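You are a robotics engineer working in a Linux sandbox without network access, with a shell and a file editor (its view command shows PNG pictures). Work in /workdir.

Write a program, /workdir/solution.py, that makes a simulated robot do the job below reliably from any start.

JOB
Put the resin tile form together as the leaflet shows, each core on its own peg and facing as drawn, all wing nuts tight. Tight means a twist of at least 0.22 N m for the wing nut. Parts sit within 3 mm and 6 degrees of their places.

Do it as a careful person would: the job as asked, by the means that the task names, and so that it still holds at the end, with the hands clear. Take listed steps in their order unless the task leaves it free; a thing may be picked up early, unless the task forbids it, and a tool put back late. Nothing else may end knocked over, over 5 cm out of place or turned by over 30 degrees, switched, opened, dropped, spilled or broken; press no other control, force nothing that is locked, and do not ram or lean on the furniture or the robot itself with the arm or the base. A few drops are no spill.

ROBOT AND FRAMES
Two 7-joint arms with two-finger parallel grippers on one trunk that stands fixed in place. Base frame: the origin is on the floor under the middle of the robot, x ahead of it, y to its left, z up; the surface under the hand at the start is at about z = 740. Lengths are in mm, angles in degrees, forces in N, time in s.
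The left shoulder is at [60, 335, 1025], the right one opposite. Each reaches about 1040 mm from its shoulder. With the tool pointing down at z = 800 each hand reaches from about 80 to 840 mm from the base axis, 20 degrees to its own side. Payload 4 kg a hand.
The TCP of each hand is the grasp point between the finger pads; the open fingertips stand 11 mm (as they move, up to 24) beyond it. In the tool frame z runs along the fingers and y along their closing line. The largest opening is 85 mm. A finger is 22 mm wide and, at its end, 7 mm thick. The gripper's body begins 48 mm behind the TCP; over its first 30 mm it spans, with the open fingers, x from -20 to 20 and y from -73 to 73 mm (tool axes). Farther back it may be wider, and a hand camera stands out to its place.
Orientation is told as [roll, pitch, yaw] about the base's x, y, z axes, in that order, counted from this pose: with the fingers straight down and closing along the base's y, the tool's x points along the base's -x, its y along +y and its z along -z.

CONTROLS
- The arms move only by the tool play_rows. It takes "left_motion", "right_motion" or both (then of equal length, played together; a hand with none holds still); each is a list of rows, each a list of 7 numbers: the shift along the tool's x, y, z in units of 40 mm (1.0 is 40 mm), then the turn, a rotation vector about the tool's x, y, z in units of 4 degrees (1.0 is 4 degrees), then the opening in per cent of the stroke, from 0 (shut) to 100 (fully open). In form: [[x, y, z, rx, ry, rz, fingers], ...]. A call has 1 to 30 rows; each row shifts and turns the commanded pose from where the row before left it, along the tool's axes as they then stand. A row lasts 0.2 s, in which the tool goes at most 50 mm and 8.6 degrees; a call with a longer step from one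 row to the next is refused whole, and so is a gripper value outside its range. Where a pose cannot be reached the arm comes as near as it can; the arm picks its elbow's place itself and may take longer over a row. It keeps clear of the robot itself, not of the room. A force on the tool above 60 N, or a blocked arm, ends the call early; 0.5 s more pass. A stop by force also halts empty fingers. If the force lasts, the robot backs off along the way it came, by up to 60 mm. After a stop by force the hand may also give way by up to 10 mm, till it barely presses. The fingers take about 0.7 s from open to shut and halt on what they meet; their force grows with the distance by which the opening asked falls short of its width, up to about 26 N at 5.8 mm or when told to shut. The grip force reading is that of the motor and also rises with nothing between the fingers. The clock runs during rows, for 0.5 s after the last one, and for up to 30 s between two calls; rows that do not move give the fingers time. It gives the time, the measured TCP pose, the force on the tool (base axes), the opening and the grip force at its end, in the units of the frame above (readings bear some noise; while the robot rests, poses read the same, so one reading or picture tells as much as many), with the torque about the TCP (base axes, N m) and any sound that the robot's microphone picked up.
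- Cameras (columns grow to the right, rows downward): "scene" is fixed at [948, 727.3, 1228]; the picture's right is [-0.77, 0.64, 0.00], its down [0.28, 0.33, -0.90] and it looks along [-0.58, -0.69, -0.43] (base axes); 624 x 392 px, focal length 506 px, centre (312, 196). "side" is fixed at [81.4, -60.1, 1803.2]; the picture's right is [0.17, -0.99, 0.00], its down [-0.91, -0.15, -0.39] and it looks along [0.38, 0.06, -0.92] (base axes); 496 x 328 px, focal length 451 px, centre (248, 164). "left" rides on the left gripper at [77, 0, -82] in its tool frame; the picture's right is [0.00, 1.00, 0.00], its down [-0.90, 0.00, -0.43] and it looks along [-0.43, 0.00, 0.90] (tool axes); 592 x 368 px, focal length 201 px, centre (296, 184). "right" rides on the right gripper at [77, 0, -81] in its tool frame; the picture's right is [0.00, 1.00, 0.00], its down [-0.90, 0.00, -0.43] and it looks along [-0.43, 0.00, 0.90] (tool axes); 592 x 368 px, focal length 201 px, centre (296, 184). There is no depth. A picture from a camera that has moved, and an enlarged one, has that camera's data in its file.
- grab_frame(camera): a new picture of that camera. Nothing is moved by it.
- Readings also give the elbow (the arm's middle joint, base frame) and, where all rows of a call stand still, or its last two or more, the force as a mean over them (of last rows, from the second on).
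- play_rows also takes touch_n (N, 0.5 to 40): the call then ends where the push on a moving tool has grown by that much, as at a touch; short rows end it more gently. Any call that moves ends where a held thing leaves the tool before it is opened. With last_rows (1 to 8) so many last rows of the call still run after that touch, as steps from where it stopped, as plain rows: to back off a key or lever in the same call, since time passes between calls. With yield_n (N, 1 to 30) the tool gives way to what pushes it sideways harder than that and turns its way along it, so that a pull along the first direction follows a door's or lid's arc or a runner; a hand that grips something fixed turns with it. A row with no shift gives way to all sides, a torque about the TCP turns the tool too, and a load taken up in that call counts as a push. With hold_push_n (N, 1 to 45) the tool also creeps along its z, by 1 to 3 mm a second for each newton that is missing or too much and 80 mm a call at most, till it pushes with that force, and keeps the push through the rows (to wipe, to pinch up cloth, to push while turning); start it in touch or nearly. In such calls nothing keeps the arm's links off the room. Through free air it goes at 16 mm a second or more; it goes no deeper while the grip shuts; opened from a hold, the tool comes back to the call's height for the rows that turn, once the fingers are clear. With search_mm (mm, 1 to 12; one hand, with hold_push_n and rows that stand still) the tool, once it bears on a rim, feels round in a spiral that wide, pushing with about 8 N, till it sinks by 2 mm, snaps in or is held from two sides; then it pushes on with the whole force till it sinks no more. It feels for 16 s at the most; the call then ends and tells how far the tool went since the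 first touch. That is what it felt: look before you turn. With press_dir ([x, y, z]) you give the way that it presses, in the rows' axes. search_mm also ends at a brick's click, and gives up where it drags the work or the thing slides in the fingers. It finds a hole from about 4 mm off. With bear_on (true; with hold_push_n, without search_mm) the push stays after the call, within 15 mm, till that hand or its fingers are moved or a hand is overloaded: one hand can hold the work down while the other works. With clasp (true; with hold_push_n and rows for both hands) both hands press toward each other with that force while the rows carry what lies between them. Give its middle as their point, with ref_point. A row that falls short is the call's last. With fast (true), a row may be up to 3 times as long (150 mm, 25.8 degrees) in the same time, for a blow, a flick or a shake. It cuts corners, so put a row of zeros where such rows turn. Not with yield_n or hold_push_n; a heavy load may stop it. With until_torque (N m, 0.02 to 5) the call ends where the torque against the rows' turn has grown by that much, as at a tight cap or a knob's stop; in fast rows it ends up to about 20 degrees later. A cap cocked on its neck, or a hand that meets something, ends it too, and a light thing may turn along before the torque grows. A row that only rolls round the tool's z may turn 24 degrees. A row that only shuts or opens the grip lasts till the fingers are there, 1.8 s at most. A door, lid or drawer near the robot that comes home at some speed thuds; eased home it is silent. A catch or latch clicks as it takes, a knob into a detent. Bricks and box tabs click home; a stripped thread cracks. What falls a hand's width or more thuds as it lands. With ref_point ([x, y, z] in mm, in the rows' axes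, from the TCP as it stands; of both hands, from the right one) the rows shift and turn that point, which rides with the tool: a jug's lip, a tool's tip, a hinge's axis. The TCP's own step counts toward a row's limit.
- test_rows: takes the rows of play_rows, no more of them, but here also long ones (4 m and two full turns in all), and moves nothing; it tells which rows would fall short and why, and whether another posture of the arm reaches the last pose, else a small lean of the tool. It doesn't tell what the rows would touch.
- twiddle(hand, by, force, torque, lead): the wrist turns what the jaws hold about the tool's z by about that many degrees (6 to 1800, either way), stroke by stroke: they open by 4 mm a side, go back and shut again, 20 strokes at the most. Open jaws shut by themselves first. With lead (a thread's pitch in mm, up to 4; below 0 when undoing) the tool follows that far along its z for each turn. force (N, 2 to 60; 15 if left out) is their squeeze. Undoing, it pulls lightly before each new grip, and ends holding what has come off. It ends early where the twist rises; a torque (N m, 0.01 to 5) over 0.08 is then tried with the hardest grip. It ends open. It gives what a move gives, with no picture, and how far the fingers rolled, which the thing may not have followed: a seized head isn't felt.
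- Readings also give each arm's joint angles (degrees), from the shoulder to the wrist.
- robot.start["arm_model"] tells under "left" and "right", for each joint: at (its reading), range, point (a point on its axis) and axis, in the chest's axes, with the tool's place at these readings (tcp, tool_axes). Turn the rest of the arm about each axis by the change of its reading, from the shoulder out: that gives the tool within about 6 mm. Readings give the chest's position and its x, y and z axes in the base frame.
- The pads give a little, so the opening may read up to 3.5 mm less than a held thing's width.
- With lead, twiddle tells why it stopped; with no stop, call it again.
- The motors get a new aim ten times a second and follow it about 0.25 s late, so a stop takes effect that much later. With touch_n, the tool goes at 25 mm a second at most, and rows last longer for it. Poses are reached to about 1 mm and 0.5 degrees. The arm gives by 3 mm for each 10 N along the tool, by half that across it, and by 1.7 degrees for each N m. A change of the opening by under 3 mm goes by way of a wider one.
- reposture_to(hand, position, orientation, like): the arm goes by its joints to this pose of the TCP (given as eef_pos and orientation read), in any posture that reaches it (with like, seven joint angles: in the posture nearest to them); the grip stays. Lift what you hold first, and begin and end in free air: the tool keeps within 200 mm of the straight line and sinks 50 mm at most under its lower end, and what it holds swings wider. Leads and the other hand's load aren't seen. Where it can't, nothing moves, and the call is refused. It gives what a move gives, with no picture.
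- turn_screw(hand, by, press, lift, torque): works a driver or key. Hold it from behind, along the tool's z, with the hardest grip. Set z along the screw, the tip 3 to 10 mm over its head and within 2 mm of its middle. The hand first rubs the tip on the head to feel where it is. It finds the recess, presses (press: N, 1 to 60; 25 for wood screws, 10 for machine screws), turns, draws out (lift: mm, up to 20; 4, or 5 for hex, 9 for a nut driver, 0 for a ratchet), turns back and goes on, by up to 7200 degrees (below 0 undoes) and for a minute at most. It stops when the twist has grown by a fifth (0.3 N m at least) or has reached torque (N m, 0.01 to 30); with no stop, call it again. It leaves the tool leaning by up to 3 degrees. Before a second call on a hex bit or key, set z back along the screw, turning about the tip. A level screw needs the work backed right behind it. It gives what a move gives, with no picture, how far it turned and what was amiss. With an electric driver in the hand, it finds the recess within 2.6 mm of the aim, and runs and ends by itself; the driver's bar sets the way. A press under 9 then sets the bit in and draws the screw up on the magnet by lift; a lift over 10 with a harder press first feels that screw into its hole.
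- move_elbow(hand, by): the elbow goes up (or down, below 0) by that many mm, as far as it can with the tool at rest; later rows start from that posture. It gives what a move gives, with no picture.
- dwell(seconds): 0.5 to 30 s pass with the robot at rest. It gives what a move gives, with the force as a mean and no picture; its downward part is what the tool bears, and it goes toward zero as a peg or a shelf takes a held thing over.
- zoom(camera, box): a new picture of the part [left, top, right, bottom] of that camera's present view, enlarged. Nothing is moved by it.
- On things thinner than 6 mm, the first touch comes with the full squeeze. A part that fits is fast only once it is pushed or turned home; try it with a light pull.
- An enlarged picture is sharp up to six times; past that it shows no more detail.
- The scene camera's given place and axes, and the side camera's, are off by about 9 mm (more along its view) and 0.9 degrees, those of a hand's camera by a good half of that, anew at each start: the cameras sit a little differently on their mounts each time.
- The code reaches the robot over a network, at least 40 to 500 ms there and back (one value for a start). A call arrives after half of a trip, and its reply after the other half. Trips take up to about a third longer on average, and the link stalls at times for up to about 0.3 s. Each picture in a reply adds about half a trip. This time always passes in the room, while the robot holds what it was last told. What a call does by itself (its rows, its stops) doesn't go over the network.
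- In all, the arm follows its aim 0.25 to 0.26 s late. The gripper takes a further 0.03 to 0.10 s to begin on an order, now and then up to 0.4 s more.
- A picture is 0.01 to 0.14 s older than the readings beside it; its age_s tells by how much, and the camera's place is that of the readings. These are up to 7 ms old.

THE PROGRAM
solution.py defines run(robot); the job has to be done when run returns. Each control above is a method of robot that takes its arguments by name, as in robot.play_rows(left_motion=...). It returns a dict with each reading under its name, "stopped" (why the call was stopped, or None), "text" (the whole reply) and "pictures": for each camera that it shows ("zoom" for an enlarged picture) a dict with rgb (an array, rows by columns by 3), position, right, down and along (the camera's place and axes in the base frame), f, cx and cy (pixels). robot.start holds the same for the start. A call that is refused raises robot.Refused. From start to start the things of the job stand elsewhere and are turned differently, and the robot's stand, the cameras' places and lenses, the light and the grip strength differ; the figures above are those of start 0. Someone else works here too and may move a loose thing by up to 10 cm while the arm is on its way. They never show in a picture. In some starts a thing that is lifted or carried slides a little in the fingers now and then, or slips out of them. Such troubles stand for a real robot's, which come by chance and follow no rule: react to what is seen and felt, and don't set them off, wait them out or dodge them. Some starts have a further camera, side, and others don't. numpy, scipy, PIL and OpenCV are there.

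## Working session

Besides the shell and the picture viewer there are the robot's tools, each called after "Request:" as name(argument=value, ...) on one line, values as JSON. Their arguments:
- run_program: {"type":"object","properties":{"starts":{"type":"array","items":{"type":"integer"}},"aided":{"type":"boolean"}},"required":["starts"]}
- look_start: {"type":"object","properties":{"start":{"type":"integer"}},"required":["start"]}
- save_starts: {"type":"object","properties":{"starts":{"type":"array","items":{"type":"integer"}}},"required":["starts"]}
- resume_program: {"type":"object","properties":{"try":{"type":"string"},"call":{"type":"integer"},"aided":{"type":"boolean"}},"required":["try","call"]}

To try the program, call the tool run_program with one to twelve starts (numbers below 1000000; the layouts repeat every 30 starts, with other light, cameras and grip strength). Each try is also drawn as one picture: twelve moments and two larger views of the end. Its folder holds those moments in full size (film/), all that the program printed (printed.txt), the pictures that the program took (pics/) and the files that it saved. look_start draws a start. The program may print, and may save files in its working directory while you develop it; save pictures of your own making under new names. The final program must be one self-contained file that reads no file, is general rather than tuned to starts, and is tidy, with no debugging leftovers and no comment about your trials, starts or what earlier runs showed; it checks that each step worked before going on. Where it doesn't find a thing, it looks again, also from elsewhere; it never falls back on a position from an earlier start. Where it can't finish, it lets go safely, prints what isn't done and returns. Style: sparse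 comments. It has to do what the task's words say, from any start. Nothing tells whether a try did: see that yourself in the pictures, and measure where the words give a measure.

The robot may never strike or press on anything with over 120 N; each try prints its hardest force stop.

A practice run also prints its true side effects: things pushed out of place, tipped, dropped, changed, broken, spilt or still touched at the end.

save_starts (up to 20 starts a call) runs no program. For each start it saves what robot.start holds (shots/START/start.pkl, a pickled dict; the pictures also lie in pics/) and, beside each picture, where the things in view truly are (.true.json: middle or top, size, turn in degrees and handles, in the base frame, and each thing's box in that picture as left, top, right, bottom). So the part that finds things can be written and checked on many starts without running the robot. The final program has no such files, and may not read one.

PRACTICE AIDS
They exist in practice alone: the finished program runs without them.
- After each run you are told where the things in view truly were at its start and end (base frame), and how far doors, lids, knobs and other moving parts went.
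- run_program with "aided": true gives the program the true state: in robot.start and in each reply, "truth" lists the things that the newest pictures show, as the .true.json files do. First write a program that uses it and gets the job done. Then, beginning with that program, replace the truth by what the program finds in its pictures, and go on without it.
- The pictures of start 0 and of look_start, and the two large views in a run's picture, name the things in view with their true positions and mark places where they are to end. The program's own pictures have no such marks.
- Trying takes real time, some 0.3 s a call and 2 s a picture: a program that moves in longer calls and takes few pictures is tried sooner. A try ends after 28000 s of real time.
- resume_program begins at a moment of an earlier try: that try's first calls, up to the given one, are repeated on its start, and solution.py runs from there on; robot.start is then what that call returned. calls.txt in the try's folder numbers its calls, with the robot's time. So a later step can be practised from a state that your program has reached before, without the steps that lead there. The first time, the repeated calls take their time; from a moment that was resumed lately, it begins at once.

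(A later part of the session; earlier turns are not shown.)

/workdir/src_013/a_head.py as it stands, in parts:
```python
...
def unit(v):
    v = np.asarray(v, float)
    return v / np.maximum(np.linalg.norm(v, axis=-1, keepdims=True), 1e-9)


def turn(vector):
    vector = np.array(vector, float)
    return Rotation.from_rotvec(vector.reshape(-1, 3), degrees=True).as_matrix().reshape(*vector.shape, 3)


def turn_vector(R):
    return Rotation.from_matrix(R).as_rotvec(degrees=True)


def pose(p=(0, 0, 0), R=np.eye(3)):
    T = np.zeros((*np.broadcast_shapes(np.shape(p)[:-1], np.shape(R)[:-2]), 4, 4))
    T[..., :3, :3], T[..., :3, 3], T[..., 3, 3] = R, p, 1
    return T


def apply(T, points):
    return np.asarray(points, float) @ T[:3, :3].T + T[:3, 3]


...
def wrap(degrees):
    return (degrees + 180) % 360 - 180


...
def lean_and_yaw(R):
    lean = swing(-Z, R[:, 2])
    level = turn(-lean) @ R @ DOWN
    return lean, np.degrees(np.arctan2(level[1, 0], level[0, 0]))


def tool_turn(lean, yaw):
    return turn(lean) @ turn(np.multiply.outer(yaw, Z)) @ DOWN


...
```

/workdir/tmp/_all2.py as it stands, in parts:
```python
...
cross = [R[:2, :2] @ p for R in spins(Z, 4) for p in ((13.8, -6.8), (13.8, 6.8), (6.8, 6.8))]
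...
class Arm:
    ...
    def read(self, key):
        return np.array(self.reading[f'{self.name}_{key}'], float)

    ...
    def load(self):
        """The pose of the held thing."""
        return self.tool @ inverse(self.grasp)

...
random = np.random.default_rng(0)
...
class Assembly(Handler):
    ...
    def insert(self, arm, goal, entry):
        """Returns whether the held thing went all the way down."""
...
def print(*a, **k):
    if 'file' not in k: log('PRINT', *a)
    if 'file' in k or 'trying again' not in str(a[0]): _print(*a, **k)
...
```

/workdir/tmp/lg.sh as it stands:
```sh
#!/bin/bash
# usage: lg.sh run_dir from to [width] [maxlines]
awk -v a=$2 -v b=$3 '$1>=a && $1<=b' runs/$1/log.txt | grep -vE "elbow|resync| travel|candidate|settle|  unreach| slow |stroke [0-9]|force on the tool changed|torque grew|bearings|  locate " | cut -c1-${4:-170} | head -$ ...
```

```bash
cd /workdir; cat > tmp/ik.py <<'EOF'
import pickle,sys,numpy as np
sys.path.insert(0,'/workdir/tmp')
exec(open('/workdir/src/a_head.py').read())
S={}
def model(run,arm):
    if run not in S: S[run]=pickle.load(open(f'/workdir/shots/{int(run)%30}/start.pkl','rb'))
    s=S[run]; m=s['arm_model'][arm]
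    return np.array(m['at']),np.array(m['point'])+s['chest position'],unit(np.array(m['axis'])),pose(np.array(m['tcp'])+s['chest position'],np.array(m['tool_axes']).T),np.array(m['range'])
def fk(M,q):
    at,pt,ax,T0,_=M; T=np.eye(4); P=[];A=[]
    Rs=turn(ax*(q-at)[:,None])
    for k in range(7):
        P.append(apply(T,pt[k])); A.append(T[:3,:3]@ax[k]); T=T@pose(pt[k]-Rs[k]@pt[k],Rs[k])
    return T@T0,np.array(P),np.array(A)
def follow(M,q,poses,w=np.ones(7),k0=0.0):
    E=[]
    for G in poses:
        for it in range(3):
            T,P,A=fk(M,q); J=np.vstack([np.cross(A,T[:3,3]-P).T/1000,A.T])
            e=np.append((G[:3,3]-T[:3,3])/1000,np.radians(turn_vector(G[:3,:3]@T[:3,:3].T)))
            Jw=J*w; dq=w*(Jw.T@np.linalg.solve(Jw@Jw.T+1e-4*np.eye(6),e))
            q=np.clip(q+np.degrees(dq),M[4][:,0],M[4][:,1])
        E.append(P[3])
    return q,np.array(E)
def route(A,B,dyaw):
    (l0,y0),(l1,y1)=lean_and_yaw(A[:3,:3]),lean_and_yaw(B[:3,:3])
    a,b=A[:3,3].copy(),B[:3,3].copy(); ar,br=a.copy(),b.copy(); ar[2]=max(a[2],880); br[2]=max(b[2],880)
    out=[pose(a+(ar-a)*s,A[:3,:3]) for s in (0.5,1)]
    out+=[pose(ar+(br-ar)*s,tool_turn(l0+s*(l1-l0),y0+s*dyaw)) for s in np.linspace(0,1,20)[1:]]
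    return out+[pose(br+(b-br)*s,B[:3,:3]) for s in (0.5,1)]
if __name__=='__main__':
    R=pickle.load(open('/workdir/tmp/travels.pkl','rb')); rng=np.random.default_rng(0)
    R=[r for r in R if r['prev'] and r['t']-r['prev']['t']<14]
    errs=[];base=[]
    for r in [R[k] for k in rng.choice(len(R),150)]:
        M=model(r['run'],r['arm']); q0=r['prev']['q']; A=fk(M,q0)[0]; B=fk(M,r['q'])[0]
        d=wrap(lean_and_yaw(B[:3,:3])[1]-lean_and_yaw(A[:3,:3])[1])
        best=min((follow(M,q0,route(A,B,dd)) for dd in (d,d-360*np.sign(d)) if abs(dd)<290),key=lambda x:abs(x[0][6]-r['q'][6]))
        errs.append(np.linalg.norm(best[1][-1]-r['e'])); base.append(np.linalg.norm(r['prev']['e']-r['e']))
    print(np.percentile(errs,[25,50,75,90,97]).round(),np.percentile(base,[25,50,75,90,97]).round())
EOF
time python tmp/ik.py;  awk '$1>=1200 && $1<=1385' runs/016_start19/log.txt | grep -A1 "travel right" | grep elbow | tail -2
```

```text
[  3.   4.   5.  20. 104.] [ 61. 115. 251. 313. 410.]
1248     elbow [153.00 -309.00 1435.00] [16.00 13.00 -24.00 128.00 8.00 40.00 -1.00] [64.00 46.00 28.00]
1256     elbow [82.00 -423.00 1434.00] [-72.00 14.00 -57.00 101.00 12.00 72.00 102.00] [202.00 75.00 -92.00]
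real	0m15.841s
user	0m14.565s
sys	0m0.342s
```

```bash
cd /workdir; tmp/lg.sh 016_start10 2180 2800 200 60; tail -5 runs/016_start10/printed.txt | cut -c1-300
```

```text
2183 located wing nut [669.4 -143.7 746.7]v[-33 -49]-123 0.80 moved (0.71 2.42) true[-122.4 311.7 76.3]y-108t0 #113
2183 plan right 27.06 None grasp [0.0 23.3 0.8]^[60.0 0.0]-90.0 33.60 tool [680.0 -150.7 766.3]v[1 1]-33
2200 last look 0.77 (0.08 0.04) true[-122.5 311.7 76.3]y-108t0 #114
2210 gripped 33.40 33.60 [0.7 0.7 -0.6]^[0.2 -0.1]-0.1 F[0.1 0.0 -0.4]T[-0.01 0.01 0.03]
2224 in hand 33.40 0.86 [-0.6 0.5 -0.6][0.0 -0.5 0.1] | slid 0.91 [-0.3 0.6 -1.4][-0.0 -2.3 0.1] true[187.4 96.3 32.7]y-108t0 #115
2224 put down [-140.0 0.0 -8.5]v[-51 30]150 [365.5 41.6 781.4]v[1 -1]-120 21.91
2238 lowered True at [1.0 -0.1 -0.4]^[-0.1 0.1]-0.3 F[-0.4 -0.4 -0.3]T[0.00 0.02 0.00]
2242 ===== wing nut [-36.00 117.00 53.00] 1
2253 located wing nut [371.9 52.2 761.7]v[-51 30]150 0.81 moved (1.34 0.66) true[175.1 115.8 61.3]y-108t0 #116
2253 plan left 13.33 None grasp [0.0 23.4 5.0]v[-70 -0]90 33.60 tool [363.6 38.1 779.2]v[44 -26]60
2271 last look 0.82 (0.15 0.23) true[175.2 115.7 61.3]y-108t0 #117
2281 touched at True [-0.3 -0.2 2.4]^[0.2 -0.4]-0.0 F[0.3 0.7 1.0]T[0.01 0.03 -0.01]
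2284 gripped 34.00 33.60 [0.3 -0.0 1.1]^[0.1 -0.3]-0.0 F[-0.4 -0.6 0.5]T[0.00 -0.01 0.01]
2295   stop call 948 stopped in row 23 (left hand): the held thing left the tool; the commanded pose is now the measured one
2295 SOUND thud, thud, thud
2295 PRINT wing nut: stopped in row 23 (left hand): the held thing left the tool; the commanded pose is now the measured one; trying again
2295 ===== wing nut [-36.00 117.00 53.00] 2
2307 NOT located wing nut 14 0.00 #118
2321 NOT located wing nut 115 0.28 #119
2321 PRINT wing nut: a wing nut is not where it was; trying again
2321 ===== wing nut [-36.00 117.00 53.00] 3
2345 located wing nut [338.7 -276.8 764.7]^[-0.0 -0.0]17.5 0.80 moved (0.40 4.03) true[0.3 -1.2 -0.7]y-163t0 #120
2345 plan right 3.41 0 grasp [-0.0 -0.0 18.8]v[0 -0]-90 33.60 tool [338.7 -276.8 783.4]v[-0 -0]-73
2353 last look 0.82 (0.03 0.10) true[0.3 -1.2 -0.7]y-163t0 #121
2363 gripped 33.80 33.60 [-0.4 0.7 -0.9]^[0.0 -0.3]0.1 F[-0.7 0.3 0.0]T[0.01 -0.01 0.00]
2374 in hand 33.80 0.81 [-0.5 0.6 -0.6][-0.0 0.1 -0.0] | slid 0.82 [-0.2 0.7 -1.0][-0.1 0.3 0.0] true[-1.7 0.1 0.8]y-150t0 #122
2374 goal 0 0.00 [473.5 167.5 842.4]v[-0 -0]-60
2386 lowered True at [1.4 0.5 6.5]^[-0.2 -0.2]-0.2 F[0.5 1.4 1.5]T[-0.01 -0.02 0.04]
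2390 thread [1.0 -0.8 6.3]^[0.2 -0.1]-90.3 F[1.3 -2.0 4.3]T[0.04 -0.01 0.03] None
2395 confirm 0.88 [1.2 0.9 6.3]^[0.2 -0.1]-90.3 true[0.3 -1.0 -0.7]y120t0 #123
2516 hub missed 3.50
2533 located wing nut [474.2 169.1 823.7]^[0.0 0.0]116.9 0.64 moved (1.47 0.32) true[0.8 -1.1 1.3]y117t0 #124
2533 nut False [0.2 1.4 0.3]^[-0.0 -0.0]116.8
2533 ===== wing nut [-36.00 117.00 53.00] 4
2548 located wing nut [474.3 169.2 825.0]^[-0.6 0.2]117.0 0.65 moved (1.35 0.62) true[0.7 -1.2 -0.0]y117t0 #125
2633 located wing nut [475.0 169.3 823.7]^[0.0 0.0]175.3 0.66 moved (1.90 6.28) true[-0.0 -1.3 -0.7]y175t0 #126
2633 nut True [1.0 1.6 0.3]^[-0.0 -0.0]175.2
2633 ===== wing nut [36.00 -117.00 53.00] 0
2650 located wing nut [389.4 -409.7 749.7]^[0.0 0.0]65.6 0.72 moved (0.93 1.50) true[85.6 577.7 73.3]y175t0 #127
2650 plan right 2.79 0 grasp [-0.0 -0.0 18.8]v[0 -0]-90 33.60 tool [389.4 -409.7 768.4]v[0 0]-24
2660 last look 0.84 (0.39 0.63) true[86.0 577.7 73.3]y175t0 #128
2670 gripped 33.30 33.60 [0.6 0.7 1.0]^[-0.2 -0.4]-0.1 F[-1.1 0.4 -0.5]T[-0.02 0.02 0.03]
2680 in hand 33.30 0.81 [-0.1 0.6 -0.2][0.0 0.1 -0.0] | slid 0.82 [0.2 0.7 -0.5][0.0 0.1 -0.0] true[200.7 118.9 33.8]y-108t0 #129
2680 goal 1 0.00 [545.5 -65.9 840.9]v[-0 -0]-60
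2691 lowered True at [-0.6 -0.1 13.8]^[-0.0 0.1]-0.4 F[0.1 -1.5 -0.2]T[0.01 0.01 -0.01]
2695 thread [1.1 -0.3 6.6]^[-0.3 -0.2]-90.3 F[3.4 -0.1 3.8]T[0.09 -0.02 0.02] None
2700 confirm 0.85 [1.5 1.1 6.6]^[-0.3 -0.2]-90.4 true[-0.1 232.5 -7.0]y-108t0 #130
2700 ===== wing nut [36.00 -117.00 53.00] 1
2713 located wing nut [546.5 -64.7 828.8]^[0.9 0.5]-60.2 0.70 moved (1.33 1.34) true[0.5 232.7 -5.8]y-108t0 #131
Stopped: a wing nut could not be put in its place
Not done: 1 x wing nut.
```

View /workdir/runs/016_start10/film.png

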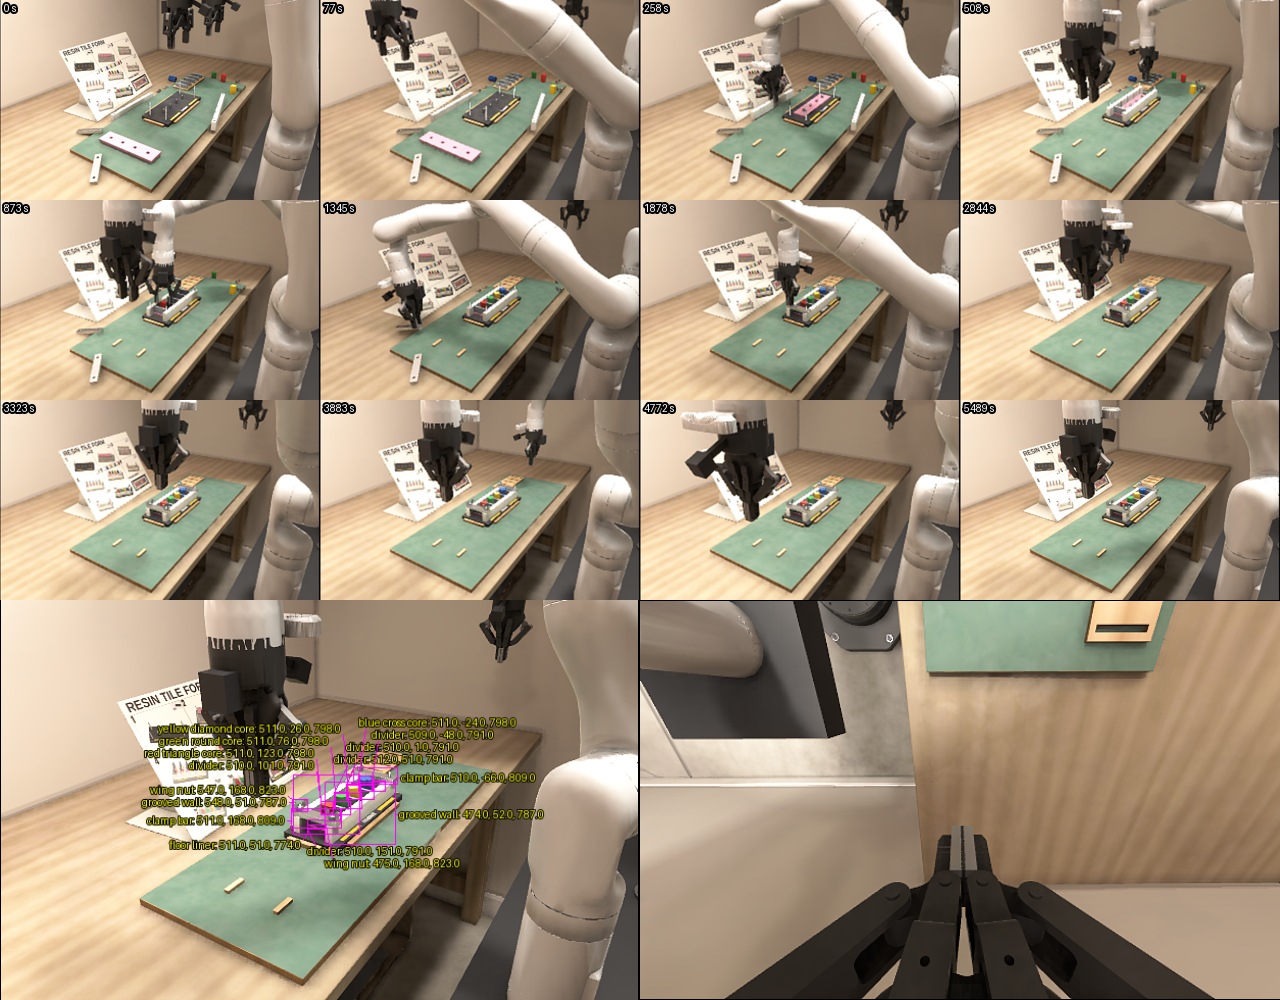

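```bash
cd /workdir; awk '$1>=2284 && $1<=2296' runs/016_start10/log.txt | cut -c1-200 | head; echo; tmp/lg.sh 016_start19 2800 2930 200 30;  awk '$1>=2880 && $1<=2896' runs/016_start19/log.txt | grep travel | cut -c1-200 | head -4; echo; grep -h -A1 "left the tool" runs/01[0-9]*/log.txt | grep -E "SOUND|PRINT" | grep -v "^--" | cut -c1-70 | head -50 | paste - - | cut -c1-150
```

```text
2284 gripped 34.00 33.60 [0.3 -0.0 1.1]^[0.1 -0.3]-0.0 F[-0.4 -0.6 0.5]T[0.00 -0.01 0.01]
2287   travel left [386.7 51.3 877.8]v[-0 34]0 5
2295   stop call 948 stopped in row 23 (left hand): the held thing left the tool; the commanded pose is now the measured one
2295 SOUND thud, thud, thud
2295 PRINT wing nut: stopped in row 23 (left hand): the held thing left the tool; the commanded pose is now the measured one; trying again
2295 ===== wing nut [-36.00 117.00 53.00] 2

2838 located wing nut [477.4 215.5 823.3]^[-0.0 0.0]169.0 0.65 moved (0.43 25.72) true[71.6 0.5 -0.3]y-66t0 #160
2851 located wing nut [477.5 215.0 823.3]^[0.0 -0.0]168.0 0.63 moved (0.54 0.98) true[71.5 1.0 -0.3]y-66t0 #161
2851 nut True [0.0 -0.3 0.3]^[0.0 -0.0]168.8
2851 ===== wing nut [36.00 -117.00 53.00] 0
2869 located wing nut [380.5 -371.2 749.3]^[0.0 -0.0]-16.0 0.56 moved (2.64 4.07) true[-0.5 1.2 -0.3]y-16t0 #162
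2869 plan right 2.86 0 grasp [0.0 0.0 18.8]v[-0 -0]-90 33.60 tool [380.5 -371.2 768.1]v[0 -0]-106
2879 last look 0.54 (0.19 0.59) true[-0.4 1.0 -0.3]y-16t0 #163
2888 gripped 34.10 33.60 [-1.1 -0.6 -0.8]^[0.0 -0.2]0.1 F[0.3 -0.4 0.5]T[0.01 0.00 0.00]
2895   stop call 1360 stopped in row 12 (right hand): the held thing left the tool; the commanded pose is now the measured one
2895 PRINT wing nut: stopped in row 12 (right hand): the held thing left the tool; the commanded pose is now the measured one; trying again
2895 ===== wing nut [36.00 -117.00 53.00] 1
2908 NOT located wing nut 14 0.00 #164
2920 located wing nut [392.8 -354.6 746.7]^[30.4 -84.9]-70.0 0.67 moved (137.78 116.79) true[1.2 0.6 0.3]y110t90 #165
2890   travel right [547.6 -20.2 877.2]v[-0 -0]-31 5

189 PRINT liner: stopped in row 16 (left hand): the held thing left th	689 PRINT divider: stopped in row 14 (right hand): the held thing left
195 PRINT liner: stopped in row 19 (left hand): the held thing left th	1378 PRINT clamp bar: stopped in row 24 (left hand): the held thing le
313 PRINT wing nut: stopped in row 5 (right hand): the held thing left	314 PRINT wing nut: stopped in row 1 (right hand): the held thing left
401 SOUND thud	401 PRINT wing nut: stopped in row 7 (right hand): the held thing left
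338 PRINT wing nut: stopped in row 1 (left hand): the held thing left 	339 PRINT wing nut: stopped in row 3 (left hand): the held thing left 
343 PRINT wing nut: stopped in row 8 (left hand): the held thing left 	505 PRINT wing nut: stopped in row 5 (right hand): the held thing left
612 SOUND thud	612 PRINT wing nut: stopped in row 6 (left hand): the held thing left 
1132 PRINT wing nut: stopped in row 3 (right hand): the held thing lef	381 PRINT divider: stopped in row 8 (right hand): the held thing left 
518 SOUND thud	518 PRINT divider: stopped in row 18 (right hand): the held thing left
1024 PRINT yellow core: stopped in row 3 (left hand): the held thing l	2295 SOUND thud, thud, thud
2295 PRINT wing nut: stopped in row 23 (left hand): the held thing lef	195 PRINT liner: stopped in row 18 (left hand): the held thing left th
233 PRINT liner: stopped in row 11 (left hand): the held thing left th	182 PRINT liner: stopped in row 26 (left hand): the held thing left th
1277 PRINT yellow core: stopped in row 1 (left hand): the held thing l	1318 PRINT yellow core: stopped in row 7 (left hand): the held thing l
2895 PRINT wing nut: stopped in row 12 (right hand): the held thing le	193 PRINT liner: stopped in row 29 (left hand): the held thing left th
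```

```bash
cd /workdir; tmp/lg.sh 016_start19 2920 3700 190 64
```

```text
2920 located wing nut [392.8 -354.6 746.7]^[30.4 -84.9]-70.0 0.67 moved (137.78 116.79) true[1.2 0.6 0.3]y110t90 #165
2934 located wing nut [393.3 -354.4 746.9]^[30.8 -86.2]-70.7 0.67 moved (0.63 1.57) true[0.7 0.4 0.1]y110t90 #166
2947 located wing nut [394.2 -354.2 747.4]^[29.6 -85.1]-74.5 0.52 moved (1.07 3.67) true[-0.2 0.2 -0.4]y110t90 #167
2947 plan right 11.81 None grasp [0.0 21.3 9.0]^[90.0 0.0]-90.0 33.60 tool [386.1 -358.5 768.6]v[4 1]-161
2958 last look 0.81 (0.31 0.87) true[0.0 0.0 -0.4]y110t90 #168
2968 gripped 33.90 33.60 [0.2 -0.4 0.7]^[-0.4 -0.1]0.2 F[0.2 0.4 0.3]T[-0.03 0.01 -0.02]
2979 in hand 33.90 0.79 [0.2 -0.8 0.0][-0.0 -0.0 -0.0] | slid 0.84 [-0.4 -1.1 1.3][-0.1 1.2 0.0] true[0.1 0.1 -0.1]y-148t36 #169
2979 put down [-140.0 120.0 -2.8]^[-31.2 18.0]150.0 [366.0 210.0 786.6]v[47 -27]60 7.62
2999 lowered False at [0.2 -0.2 -0.9]^[-0.1 0.4]0.1 F[-0.4 0.3 0.5]T[0.00 0.02 -0.02]
3003 ===== wing nut [36.00 -117.00 53.00] 2
3017 located wing nut [368.3 213.9 764.3]^[0.0 -0.0]151.9 0.71 moved (6.50 1.79) true[0.7 1.1 -0.3]y-27t0 #170
3017 plan right 2.23 1 grasp [-0.0 -0.0 18.8]v[0 -0]90 33.60 tool [368.3 213.9 783.1]v[0 -0]-118
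3025 last look 0.81 (0.67 0.17) true[1.1 0.6 -0.3]y-27t0 #171
3034 gripped 34.10 33.60 [0.0 -0.0 -0.3]^[0.0 -0.1]0.2 F[0.2 -1.2 0.7]T[0.01 0.00 0.01]
3044 in hand 34.10 0.79 [0.8 -1.0 0.3][0.0 0.1 0.0] | slid 0.85 [1.4 -1.2 -0.6][0.1 0.1 -0.0] true[1.1 0.3 0.4]y60t0 #172
3044 goal 2 0.00 [547.7 -19.1 842.4]v[-0 -0]-31
3056 lowered True at [-0.8 0.2 5.7]^[-0.2 -0.0]-0.1 F[0.1 0.4 -0.8]T[0.06 -0.03 0.01]
3060 thread [-1.7 -0.5 4.9]^[0.1 0.0]-90.0 F[0.4 2.0 3.6]T[0.07 0.02 0.05] None
3064 confirm 0.82 [-0.8 -0.3 4.9]^[0.1 0.0]-89.5 true[1.3 0.8 1.1]y-30t0 #173
3169 hub missed 3.70
3185 located wing nut [546.9 -18.9 825.1]^[-0.4 -1.8]172.0 0.51 moved (2.27 2.59) true[0.1 -0.1 -0.1]y174t0 #174
3185 nut False [0.3 0.7 2.1]^[-0.4 -1.8]172.8
3185 ===== wing nut [36.00 -117.00 53.00] 3
3222 NOT located wing nut 14 0.43 #175
3249 located wing nut [605.9 -229.2 758.4]^[-106.7 3.0]-176.4 0.70 moved (228.44 107.00) true[-58.9 210.2 66.6]y174t0 #176
3297 located wing nut [606.3 -230.3 755.6]v[63 -1]-6 0.71 moved (3.00 10.74) true[-59.3 211.3 69.4]y174t0 #177
3328 located wing nut [602.5 -235.1 755.5]v[-67 0]-2 0.61 moved (6.15 129.21) true[-55.5 216.1 69.5]y174t0 #178
3328 drag [602.5 -235.1 790.1]v[-0 0]150 [55.00 -95.26 0.00] 2.54
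3355 dragged [657.9 -327.9 778.8]v[1 -0]150 F[-3.5 3.8 5.4]T[0.18 0.09 -0.02]
3357 ===== wing nut [36.00 -117.00 53.00] 4
3399 NOT located wing nut 14 0.24 #179
3423 NOT located wing nut 115 0.32 #180
3423 PRINT wing nut: a wing nut is not where it was; trying again
3423 ===== wing nut [36.00 -117.00 53.00] 5
3457 located wing nut [554.0 -345.4 747.8]^[-0.3 0.5]-179.8 0.76 moved (1.47 4.36) true[-7.0 326.4 77.2]y174t0 #181
3457 plan right 2.24 0 grasp [0.0 0.0 18.8]v[-0 -0]-90 33.60 tool [554.2 -345.3 766.5]v[-0 0]90
3468 last look 0.85 (0.16 0.04) true[-7.2 326.5 77.2]y174t0 #182
3477 gripped 33.30 33.60 [-0.4 -0.4 -0.7]^[-0.0 0.3]-0.0 F[-0.7 -0.2 2.6]T[0.03 0.02 -0.02]
3490 in hand 33.30 0.71 [-0.3 -0.9 -0.6][0.0 0.2 0.0] | slid 0.81 [1.2 -1.2 -2.6][0.0 0.0 -0.0] true[0.2 0.0 31.4]y174t0 #183
3490 goal 1 0.16 [548.4 -20.4 839.8]v[0 0]-61
3498 lowered True at [0.2 0.4 20.6]^[-0.1 0.1]-0.3 F[-1.0 0.2 0.6]T[0.00 0.03 0.03]
3502 thread [0.6 1.2 16.8]^[0.1 0.1]-90.1 F[-2.1 -0.1 2.5]T[-0.01 0.04 0.00] None
3511   stop call 1682 stopped in row 3 (right hand): it sank and bears again, or is held from two sides; the commanded pose is now the measured one
3511 searched [-2.4 -3.7 10.1]^[-0.5 -0.4]-90.4 F[-0.5 -0.6 -0.9]T[-0.01 0.00 0.04] stopped in row 3 (right hand): it sank and bears again, or is held from two sides; the commanded pose is n
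3515 thread [-2.5 -3.1 10.3]^[-0.1 0.2]-180.0 F[-1.1 -0.9 3.4]T[0.04 0.03 0.05] None
3516 SOUND thud
3519 confirm 0.17 [-1.7 -1.9 10.3]^[-0.1 0.2]170.2 true[1.0 3.1 -8.3]y156t0 #184
3519 ===== wing nut [36.00 -117.00 53.00] 6
3530 located wing nut [547.2 -19.3 825.1]^[0.3 1.0]155.0 0.57 moved (9.35 54.33) true[-0.2 0.3 -0.1]y156t0 #185
3545 located wing nut [547.9 -19.6 824.7]^[-1.0 -0.2]155.7 0.55 moved (0.90 1.95) true[-0.9 0.6 0.3]y156t0 #186
3644 located wing nut [547.1 -19.1 822.6]^[0.3 -1.7]-156.6 0.55 moved (0.76 24.07) true[-0.1 0.1 0.4]y25t0 #187
3644 nut True [0.4 0.5 -0.4]^[0.3 -1.7]-155.9
3644 ===== wing nut [-36.00 -117.00 53.00] 0
```

```bash
cd /workdir; awk '$1>=3064 && $1<=3170' runs/016_start19/log.txt | grep -E "stroke|slow|hub|resync|bearings" | sed 's/\.00//g' | cut -c1-150; awk '$1>=2480 && $1<=2634' runs/016_start10/log.txt | grep -E "stroke|slow|hub|resync|bearings" | sed 's/\.00//g' | cut -c1-150; grep -c "hub missed" runs/016*/log.txt | tr '\n' ' '
```

```text
3073   bearings [-0.8 -1.7 2.2]^[0.1 0.1]-0.2
3082   resync right [0.0 -1.3 -0.1]^[0.4 0.1]-22.8
3082 stroke 0 175.40 14.80 [0.7 1.1 17.5]v[0 -0]173 F[3.4 1.8 0.2]T[0.05 -0.05 0.03] [253 43 1059]
3095 stroke 1 175 14.20 [1.4 1.0 19.2]v[0 -0]174 F[6.2 4.5 0.7]T[0.06 -0.13 0.05] [250 46 1070]
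3108 stroke 2 175.30 14.30 [1.1 1.3 19.5]v[-0 -0]174 F[6.0 3.4 0.3]T[0.14 -0.11 0.05] [243 40 1095]
3121 stroke 3 175.10 14.30 [1.4 0.9 20.7]v[0 -0]174 F[5.4 3.2 0.7]T[0.15 -0.09 0.03] [243 41 1103]
3134 stroke 4 174.90 14.50 [1.0 1.0 21.3]v[0 -0]175 F[5.4 3.5 0.0]T[0.12 -0.18 -0.01] [241 41 1108]
3147 stroke 5 175.20 14.40 [0.9 0.9 22.7]v[0 -0]175 F[5.6 5.0 0.0]T[0.13 -0.11 0.03] [239 39 1120]
3160 stroke 6 175.10 14.20 [1.4 0.8 23.5]v[0 -0]175 F[6.1 4.1 1.0]T[0.09 -0.12 0.04] [241 38 1118]
3167   resync right [-0.0 -1.4 -7.0]^[0.2 0.0]0.1
3169 hub missed 3.70
2481 stroke 5 95 14.20 [0.4 0.2 21.3]v[0 -0]118 F[2.3 2.0 -0.8]T[0.08 -0.01 -0.05] [224 -8 1239]
2494 stroke 6 95.80 14.60 [0.8 -0.4 22.1]v[0 -0]118 F[-0.2 0.2 0.9]T[0.03 0.04 -0.01] [227 -7 1240]
2507 stroke 7 96.20 14.40 [0.6 -0.4 22.6]v[0 -0]117 F[2.1 2.0 0.3]T[0.10 -0.01 0.08] [227 -9 1238]
2516   resync right [-0.6 0.5 -8.6]^[-0.2 0.2]0.5
2516 hub missed 3.50
2559   bearings [0.3 -0.7 3.0]^[-0.1 0.4]0.5
2569 stroke 0 95.40 14.30 [0.4 -0.2 18.6]v[-0 -0]117 F[0.3 -0.2 -1.4]T[0.03 0.01 -0.04] [220 1 1232]
2582 stroke 1 94.60 14.60 [0.5 0.0 19.1]v[0 -0]117 F[1.1 1.3 -0.3]T[0.11 0.02 0.01] [217 3 1228]
2594 stroke 2 98.20 14.20 [0.4 -0.1 19.8]v[-0 -0]116 F[0.2 0.2 0.7]T[0.04 0.03 -0.01] [226 -6 1239]
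2613  slow 55.20 170.30 5.80 True -0.01 F[1.1 0.3 1.4]T[0.03 0.02 0.17]
2615  slow 56.40 169 5.80 True -0.01 F[0.3 -0.4 0.2]T[-0.03 0.02 0.07]
2615 stroke 3 56.40 5.80 [0.9 0.4 23.7]v[-0 0]169 F[0.3 -0.4 0.2]T[-0.03 0.02 0.07] [272 -50 1256]
runs/016_start10/log.txt:5 runs/016_start11/log.txt:0 runs/016_start13/log.txt:3 runs/016_start15/log.txt:0 runs/016_start19/log.txt:5 runs/016_start21/log.txt:6 runs/016_start27/log.txt:4 runs/016_start28/log.txt:0 runs/016_start5/log.txt:2 runs/016_start6/log.txt:5 runs/016_start7/log.txt:3 runs/016_start9/log.txt:0 
```

```bash
cd /workdir; python - <<'EOF'
import cv2,numpy as np
ims=[cv2.imread(f'runs/016_start19/d{k}.jpg') for k in (175,176,177)]
w=min(i.shape[1] for i in ims)
cv2.imwrite('tmp/o.jpg',cv2.resize(np.vstack([i[:,:w] for i in ims]),None,fx=0.85,fy=0.85))
EOF
```

```text
(no output)
```

View /workdir/tmp/o.jpg

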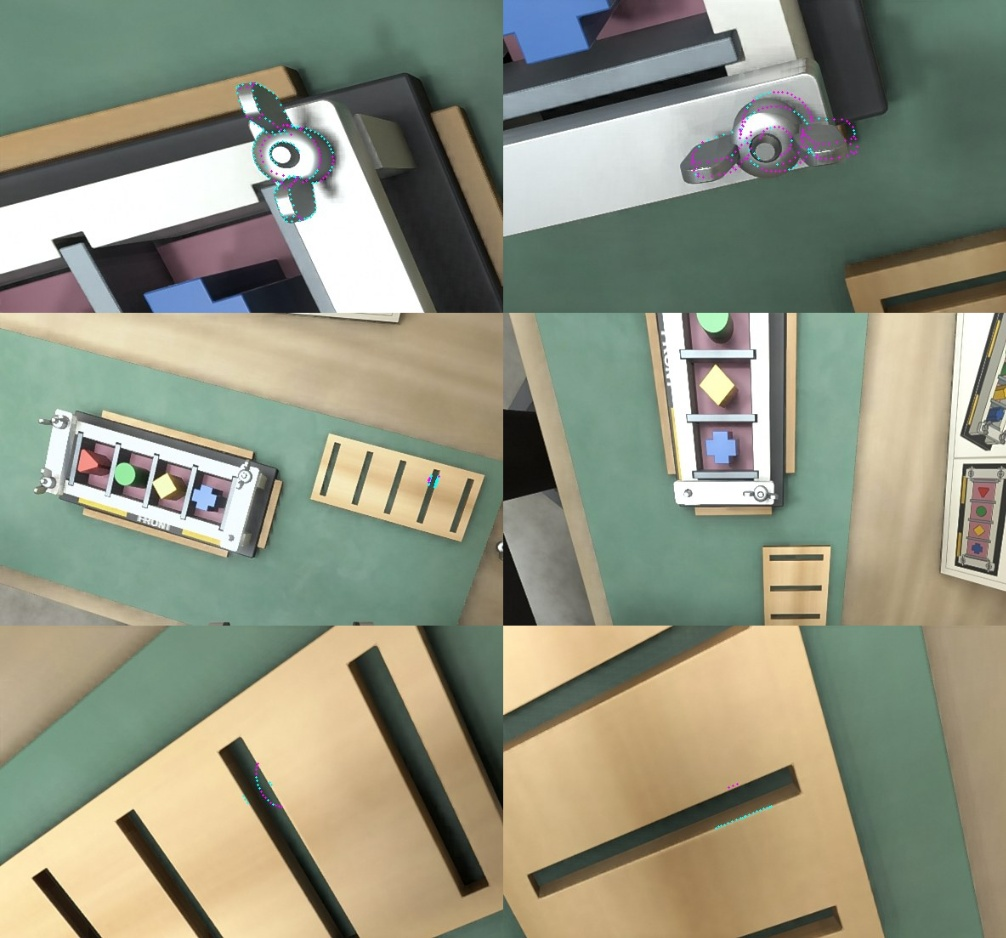

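```bash
cd /workdir; awk '$1>=3185 && $1<=3330' runs/016_start19/log.txt | grep -E "locate |travel|elbow" | sed 's/\.00//g' | cut -c1-150 | head -24; grep -h "calibrated\|resid" runs/016_start19/log.txt | cut -c1-250; cat tmp/vh.py | head -40
```

```text
3185     elbow [149 2 1264] [77 54 79 83 127 -86 -134] [171 68 15]
3185   locate wing nut 14 (0.51/57 0.49/51 0.47/46 0.45/41 0.45/40 0.40/26 0.39/23 0.37/20 0.27/-10)
3185   locate wing nut 14 (0.51/57 0.51/57 0.49/51 0.49/51 0.47/46 0.47/46 0.46/44 0.45/41 0.45/41 0.45/40 0.45/40 0.44/38 0.40/26 0.39/23 0.37/20 0.3
3185 travel right [494.3 -20.9 927.9]v[0 -0]105 0
3185 travel right [442.5 -52.1 934.9]v[-8 13]135 0
3185   travel right [457.0 -101.9 913.3]v[-17 -11]165 5
3206     elbow [114 78 1111] [85 77 110 97 119 -92 -176] [232 72 90]
3206 travel right [584.6 114.9 913.1]v[-6 -28]120 0
3206 travel right [542.4 84.7 907.1]v[-17 -11]135 0
3206   travel right [559.6 -17.0 927.9]v[0 -0]-105 5
3222     elbow [247 -4 1210] [62 63 84 65 117 -96 -102] [105 76 -27]
3222   locate wing nut 14 (0.43/39 0.48/49 0.47/49 0.47/48 0.35/15 0.36/14 0.44/4 0.14/-52)
3222   locate wing nut 14 (0.43/39 0.48/49 0.48/49 0.47/49 0.47/49 0.48/49 0.47/48 0.43/39 0.35/15 0.36/14 0.36/14 0.34/10 0.44/4 0.07/-26 0.15/-47 0.
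3222 travel right [517.2 -55.3 1134.4]v[0 -0]90 0
3222 travel right [538.5 -41.5 1153.6]v[11 -17]90 0
3222   travel right [470.1 -134.9 1114.2]v[11 -17]-165 5
3242     elbow [125 -37 1323] [81 45 118 93 122 -98 -137] [217 66 30]
3242   travel right [559.4 -48.5 1077.7]v[0 -0]-90 5
3249     elbow [262 -74 1290] [54 50 79 47 127 -109 -95] [54 98 -49]
3249   locate wing nut 115 (0.37/11 0.56/7 0.32/4 0.31/2 0.31/1 0.31/1 0.31/1 0.30/1 0.09/-26)
3249   locate wing nut 115 (0.70/20 0.37/11 0.62/10 0.56/7 0.32/4 0.31/2 0.31/2 0.31/1 0.31/1 0.31/1 0.31/1 0.31/1 0.31/1 0.30/1 0.19/-12 0.09/-26 0.0
3249 travel right [547.9 -259.9 874.6]v[-3 15]135 0
3249 travel right [586.4 -260.1 897.4]v[0 -0]120 0
3249 travel right [570.4 -272.4 897.4]v[0 -0]135 0
50 calibrated 10 [512.0 99.3 770.0]^[0.0 0.0]-0.4 ([3.5 -1.0 -1.9]^[0.5 -0.2]0.2 [1.2 -3.4 -7.2]^[-0.1 0.1]0.4)
50 resid [0.15 0.17 0.24]
"""offline vision harness on saved debug pickles"""
import sys,os,pickle,types,time,glob
os.chdir('/tmp')
src=''.join(open(f).read() for f in sorted(glob.glob('/workdir/src/[a-z]_*.py')))
open('/workdir/tmp/_all3.py','w').write(src)
exec(compile(src,'/workdir/tmp/_all3.py','exec'))
ALLS={s.name:s for s in [*PARTS,PLATE,BOARD,LEAFLET,TABLETOP]}
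def unpack(d):
    out=[]
    for v in d['views']:
        arm=types.SimpleNamespace(mount=v['mount'],mount_error=v['error'],width=2*(v['w']-14.3),name=v['arm'])
        C=v['tool']@v['mount']
        out.append(View(dict(rgb=cv2.imdecode(v['jpg'],1),f=v['f'],cx=v['middle'][0]+.5,cy=v['middle'][1]+.5,position=C[:3,3],right=C[:3,0],down=C[:3,1],along=C[:3,2]),arm))
    return out
def bench(d,cls=None):
    b=(cls or Assembly).__new__(cls or Assembly); b.things=[Thing(ALLS[n],T) for n,T in d['others']]; b.placed=[]; b.ghosts=[]
    g=lambda s:next(t for t in b.things if t.shape is s)
    b.plate,b.board,b.table=g(PLATE),g(BOARD),g(TABLETOP); return b
def off(t,truth):
    ts=[x for x in truth if NAMES.get(x['name']) is t.shape]
    return min([np.linalg.norm(x['centre']-t.centre) for x in ts],default=999)
def show(views,things,others=(),out='/workdir/tmp/v.jpg',sc=.7,cols=2):
    ims=[cv2.resize(overlay(v,things,others),None,fx=sc,fy=sc) for v in views]
    while len(ims)%cols: ims.append(ims[0]*0)
    cv2.imwrite(out,np.vstack([np.hstack(ims[i:i+cols]) for i in range(0,len(ims),cols)])[...,::-1])
```

```bash
cd /workdir; cat > tmp/ik2.py <<'EOF'
import sys; sys.path.insert(0,'/workdir/tmp')
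from ik import *
R=pickle.load(open('/workdir/tmp/travels.pkl','rb'))
def swivel(P,s):
    e=unit(P[5]-P[1]); r=P[3]-P[1]; r=r-e*(r@e); up=unit(Z-e*e[2])
    return np.degrees(np.arctan2(-s*np.cross(e,up)@r,up@r))
if __name__=='__main__':
  import collections
  sw=[];fl=collections.Counter();slow=[]
  for r in R:
    M=model(r['run'],r['arm']); sw.append(swivel(fk(M,r['q'])[1],r['s'])); fl[r['run'],r['arm'][0]]+=r['q'][5]<0
  print(np.percentile(sw,[0,1,5,25,50,75,95,99,100]).round(), {k:int(v) for k,v in fl.items() if v})
  print(np.percentile([abs(r['q'][5]) for r in R],[0,1,5,25,50]))
EOF
python tmp/ik2.py
cat > tmp/ik3.py <<'EOF'
import sys; sys.path.insert(0,'/workdir/tmp')
from ik2 import *
LIM=float(sys.argv[1]); PRE=float(sys.argv[2])
def step(M,q,G):
    for it in range(2):
        T,P,A=fk(M,q); J=np.vstack([np.cross(A,T[:3,3]-P).T/1000,A.T])
        e=np.append((G[:3,3]-T[:3,3])/1000,np.radians(turn_vector(G[:3,:3]@T[:3,:3].T)))
        q=q+np.degrees(J.T@np.linalg.solve(J@J.T+1e-4*np.eye(6),e))
    return q,P
def top(M,q,s):
    T0=fk(M,q)[0]
    for _ in range(60):
        T,P,A=fk(M,q); J=np.vstack([np.cross(A,T[:3,3]-P).T/1000,A.T]); n=np.linalg.svd(J)[2][-1]*4
        c=[q+n,q-n]; z=[fk(M,x)[1][3,2] for x in c]; k=int(np.argmax(z))
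        if z[k]<P[3,2]+0.3 or ((c[k]<M[4][:,0])|(c[k]>M[4][:,1])).any() and not ((q<M[4][:,0])|(q>M[4][:,1])).any(): break
        q=step(M,c[k],T0)[0]
    return q
def bad(q,P,s,by): return max(abs(swivel(P,s))/LIM,(40-q[5])/28,(s*P[3,1]-335)/(s*by+690-335))
n=raises=splits=fails=0
for run in ('6','21','27','13','5','19'):
  for arm in ('left','right'):
    seq=[r for r in R if r['run']==run and r['arm']==arm][:130]; M=model(run,arm); q=np.array(M[0]); s=seq[0]['s']
    for r in seq:
        B=fk(M,r['q'])[0]; n+=1; q0=q
        if abs(swivel(fk(M,q)[1],s))>PRE: q=top(M,q,s); raises+=1
        A=fk(M,q)[0]; d=wrap(lean_and_yaw(B[:3,:3])[1]-lean_and_yaw(A[:3,:3])[1]); wanted=s*q[6]-r['n'][2]; d=wanted+wrap(d-wanted)
        poses=route(A,B,d); k=0; ok=False
        for part in range(4):
            lim=max(1,bad(q,fk(M,q)[1],s,r['by'])+.05)
            while k<len(poses):
                q2,P=step(M,q,poses[k])
                if bad(q2,P,s,r['by'])>lim: break
                q=q2;k+=1
            if k==len(poses): ok=True;break
            if abs(swivel(fk(M,q)[1],s))<12: break
            q=top(M,q,s); splits+=1
        if not ok: fails+=1; print('fail',run,arm,r['t'],k,r['p'].astype(int),r['lean'],r['yaw'],r['n'],q.round(),round(swivel(P,s))); q=q0
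print(n,'raises',raises,'splits',splits,'fails',fails)
EOF
time python tmp/ik3.py 50 35 | tail -25
```

```text
[-97. -70. -44. -11.   7.  35.  68.  83. 105.] {('19', 'r'): 23}
[ 7. 27. 41. 61. 72.]
fail 21 left 33 16 [409  59 911] [-16. -25.] -175.0 [  61.   30. -121.] [ 21.  15. -14. 125.  -5.  12. -34.] 3
fail 27 right 57 18 [411 -48 897] [ 16. -25.] 175.0 [ 60.  30. 127.] [ 64.  18.  23. 125.  -1.  13. -47.] -6
fail 13 right 64 20 [423 -56 916] [ 16. -26.] 175.0 [ 75.  30. 116.] [ 47.  15.   8. 125.  15.  13. -60.] -1
fail 5 right 2004 10 [509 -49 884] [  0. -54.] 0.0 [ 82.  68. -32.] [ 28.  19.  16. 127.   4.  12.  61.] -6
fail 5 right 2010 10 [509 -49 809] [  0. -54.] 0.0 [ 80.  72. -21.] [ 33.  19.  21. 127.  -5.  12. -82.] -9
fail 19 left 28 17 [418  99 916] [-14. -27.] -175.0 [  50.   30. -116.] [ 30.  12.   2. 128. -19.  13. -16.] -1
fail 19 left 206 22 [426  98 827] [ -0. -24.] 90.0 [ 78.  42. -30.] [ 51.  25.   9. 125.  48.  17.   2.] -7
fail 19 right 3009 5 [436 155 869] [ 0. -0.] 15.0 [  97.   72. -128.] [ 55.  35.  -4. 114. 174.  15.  -0.] 3
fail 19 right 3017 6 [344 235 869] [ 0. -0.] -120.0 [79. 75. 17.] [ 57.  35.  -7. 111. 151.  10.  -9.] 2
fail 19 right 3025 6 [368 213 823] [ 0. -0.] -118.0 [96. 68. 14.] [ 56.  35.  -7. 111. 153.  10. -10.] 3
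fail 19 right 3044 6 [546 -19 876] [-0. -0.] -31.0 [133.  68. -99.] [ 44.  34. -12. 115. 174.  11.  -5.] 8
fail 19 right 3050 6 [547 -19 875] [-0. -0.] -31.0 [132.  68. -99.] [ 44.  34. -12. 115. 174.  11.  -5.] 8
fail 19 right 3070 6 [546 -19 870] [ 0. -0.] -30.0 [134.  67. -99.] [ 44.  34. -12. 115. 174.  11.  -5.] 8
fail 19 right 3179 6 [ 512 -134  924] [ 0. -0.] -150.0 [197.  66.  15.] [ 40.  31. -15. 119. 173.  11. -28.] 9
fail 19 right 3185 6 [459   1 924] [ 0. -0.] -135.0 [171.  68.  15.] [ 48.  32.  -9. 116. 174.  10. -30.] 6
fail 19 right 3206 6 [ 457 -101  913] [-17. -11.] 165.0 [232.  72.  90.] [ 50.  30.  -8. 118. 151.  10. -20.] 2
fail 19 right 3222 5 [559 -17 927] [ 0. -0.] -105.0 [105.  76. -27.] [ 46.  34. -12. 116. 173.  15. -12.] 8
fail 19 right 3242 6 [ 470 -134 1114] [ 11. -17.] -165.0 [217.  66.  30.] [ 45.  25. -11. 121. 173.  13. -34.] 6
fail 19 right 3249 5 [ 559  -48 1077] [ 0. -0.] -90.0 [ 54.  98. -49.] [ 45.  31. -12. 116. 173.  11. -11.] 7
fail 19 right 3283 9 [ 550 -247  882] [20.  4.] 150.0 [202.  58.  39.] [ 21.  30. -15. 122. 251.  14. -14.] 12
fail 19 right 3297 5 [ 532 -218  876] [-3. 15.] -120.0 [148.  79. -29.] [ 36.  34. -19. 120. 174.  15.  45.] 11
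1355 raises 51 splits 18 fails 21
real	1m1.924s
user	1m1.683s
sys	0m0.108s
```

```bash
cd /workdir; tmp/lg.sh 016_start7 3560 3960 200 44 | grep -v "====="; echo; for s in 6 7 13 21 27; do echo -n "$s: "; grep "=====" runs/016_start$s/log.txt | awk '{n=$3; if(n!=p){printf "%s@%s ", substr(n,1,5), $1}; c[n]++; p=n} END{printf "| nut attempts %d\n", c["wing"]}'; done
```

```text
3640 located wing nut [475.2 114.7 823.3]^[0.0 -0.0]159.7 0.62 moved (0.93 24.45) true[0.8 1.3 -0.3]y161t0 #157
3640 nut True [-0.6 -0.7 0.3]^[0.0 -0.0]159.9
3656 located wing nut [322.0 -245.9 749.3]^[-0.0 -0.0]-68.7 0.62 moved (1.28 3.32) true[154.0 361.9 73.7]y161t0 #158
3656 plan left 5.30 10 grasp [-0.0 -0.0 27.3]v[0 -0]90 33.60 tool [321.0 -243.3 776.3]v[-7 -3]21
3665 last look 0.84 (0.08 0.85) true[154.1 361.9 73.7]y161t0 #159
3676 gripped 0.00 33.60 [-1.7 0.1 -4.3]^[-0.0 0.1]0.0 F[-0.7 1.2 4.1]T[0.03 0.02 -0.01]
3682 PRINT wing nut: the fingers did not close on it; trying again
3693 located wing nut [322.6 -265.7 750.2]^[-1.1 -0.5]-78.0 0.74 moved (19.87 10.20) true[153.4 381.7 72.8]y161t0 #160
3709 located wing nut [322.8 -265.6 749.3]^[-0.0 0.0]-76.4 0.73 moved (0.95 1.99) true[153.2 381.6 73.7]y161t0 #161
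3709 plan left 5.30 10 grasp [-0.0 -0.0 27.3]v[0 -0]90 33.60 tool [322.2 -262.9 776.3]v[-8 -2]14
3718 last look 0.88 (0.08 0.48) true[153.1 381.7 73.7]y161t0 #162
3729 gripped 9.40 33.60 [0.9 -0.7 -2.2]^[0.3 -0.1]-0.1 F[-1.6 0.8 2.5]T[0.03 -0.03 0.03]
3734 PRINT wing nut: the fingers did not close on it; trying again
3746 located wing nut [323.5 -276.0 749.3]^[-0.0 0.0]-75.2 0.67 moved (10.32 1.64) true[152.5 392.0 73.7]y161t0 #163
3746 plan left 8.30 10 grasp [-0.0 -0.0 27.3]v[0 -0]90 33.60 tool [322.7 -273.3 776.3]v[-8 -2]15
3756 last look 0.89 (0.34 0.12) true[152.3 391.8 73.7]y161t0 #164
3766 gripped 10.00 33.60 [1.2 -0.2 -1.7]^[0.0 -0.3]0.1 F[-1.1 1.8 3.5]T[0.03 -0.01 0.00]
3771 PRINT wing nut: the fingers did not close on it; trying again
3783 located wing nut [322.0 -283.2 749.3]^[0.0 0.0]-73.8 0.74 moved (7.55 1.36) true[154.0 399.2 73.7]y161t0 #165
3783 plan left 8.30 10 grasp [-0.0 -0.0 27.3]v[0 -0]90 33.60 tool [321.3 -280.5 776.3]v[-8 -2]16
3793 last look 0.87 (0.09 0.21) true[154.0 399.2 73.7]y161t0 #166
3804 gripped 9.70 33.60 [0.9 -1.2 -1.5]^[0.4 0.1]0.2 F[-0.3 -1.3 2.8]T[-0.08 -0.03 0.01]
3809 PRINT wing nut: the fingers did not close on it; trying again
3820 located wing nut [323.8 -292.8 749.3]^[0.0 0.0]-76.1 0.66 moved (9.78 2.11) true[152.2 408.8 73.7]y161t0 #167
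3820 plan right 9.95 1 grasp [0.0 0.0 27.3]v[-0 -0]90 33.60 tool [323.1 -290.1 776.3]v[-8 -2]14
3837 last look 0.89 (0.75 0.59) true[152.9 409.2 73.7]y161t0 #168
3848 gripped 10.10 33.60 [1.0 -0.6 -1.4]^[0.1 -0.4]0.2 F[-0.4 1.5 7.7]T[-0.03 -0.04 0.01]
3854 PRINT wing nut: the fingers did not close on it; trying again
3865 located wing nut [321.9 -299.3 749.3]^[-0.0 -0.0]-75.1 0.66 moved (6.28 1.56) true[154.1 415.3 73.7]y161t0 #169
3865 plan left 9.40 None grasp [0.0 4.9 29.5]v[-30 -0]90 33.60 tool [325.9 -295.4 778.6]v[-16 27]17
3882 last look 0.86 (0.40 1.41) true[153.7 415.4 73.7]y161t0 #170
3893 gripped 0.00 33.60 [0.3 -0.3 -2.8]^[0.2 -0.1]0.3 F[0.6 0.5 3.3]T[0.02 -0.04 0.03]
3898 PRINT wing nut: the fingers did not close on it; trying again
3909 located wing nut [321.7 -317.1 749.3]^[-0.0 0.0]-89.3 0.69 moved (17.70 15.61) true[154.3 433.1 73.7]y161t0 #171
3933 located wing nut [322.0 -316.8 749.3]^[-0.0 -0.0]-90.8 0.64 moved (0.35 1.46) true[154.0 432.8 73.7]y161t0 #172
3933 plan right 4.92 None grasp [-0.0 -1.2 21.4]v[-10 0]-90 33.60 tool [320.8 -316.8 770.7]v[0 10]179
3945 last look 0.88 (0.40 0.13) true[154.0 432.4 73.7]y161t0 #173

6: liner@144 wall@254 divid@468 red@815 green@920 yello@970 blue@1066 clamp@1121 wing@1239 | nut attempts 11
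7: liner@147 wall@254 divid@801 red@2254 green@2351 yello@2578 blue@2653 clamp@2739 wing@2893 | nut attempts 16
13: liner@146 wall@249 divid@476 red@1037 green@1149 yello@1220 blue@1267 clamp@1321 wing@1558 | nut attempts 7
21: liner@133 wall@236 divid@357 red@589 green@832 yello@918 blue@966 clamp@1118 wing@1232 | nut attempts 13
27: liner@130 wall@233 divid@365 red@603 green@793 yello@900 blue@949 clamp@1012 wing@1355 | nut attempts 8
```

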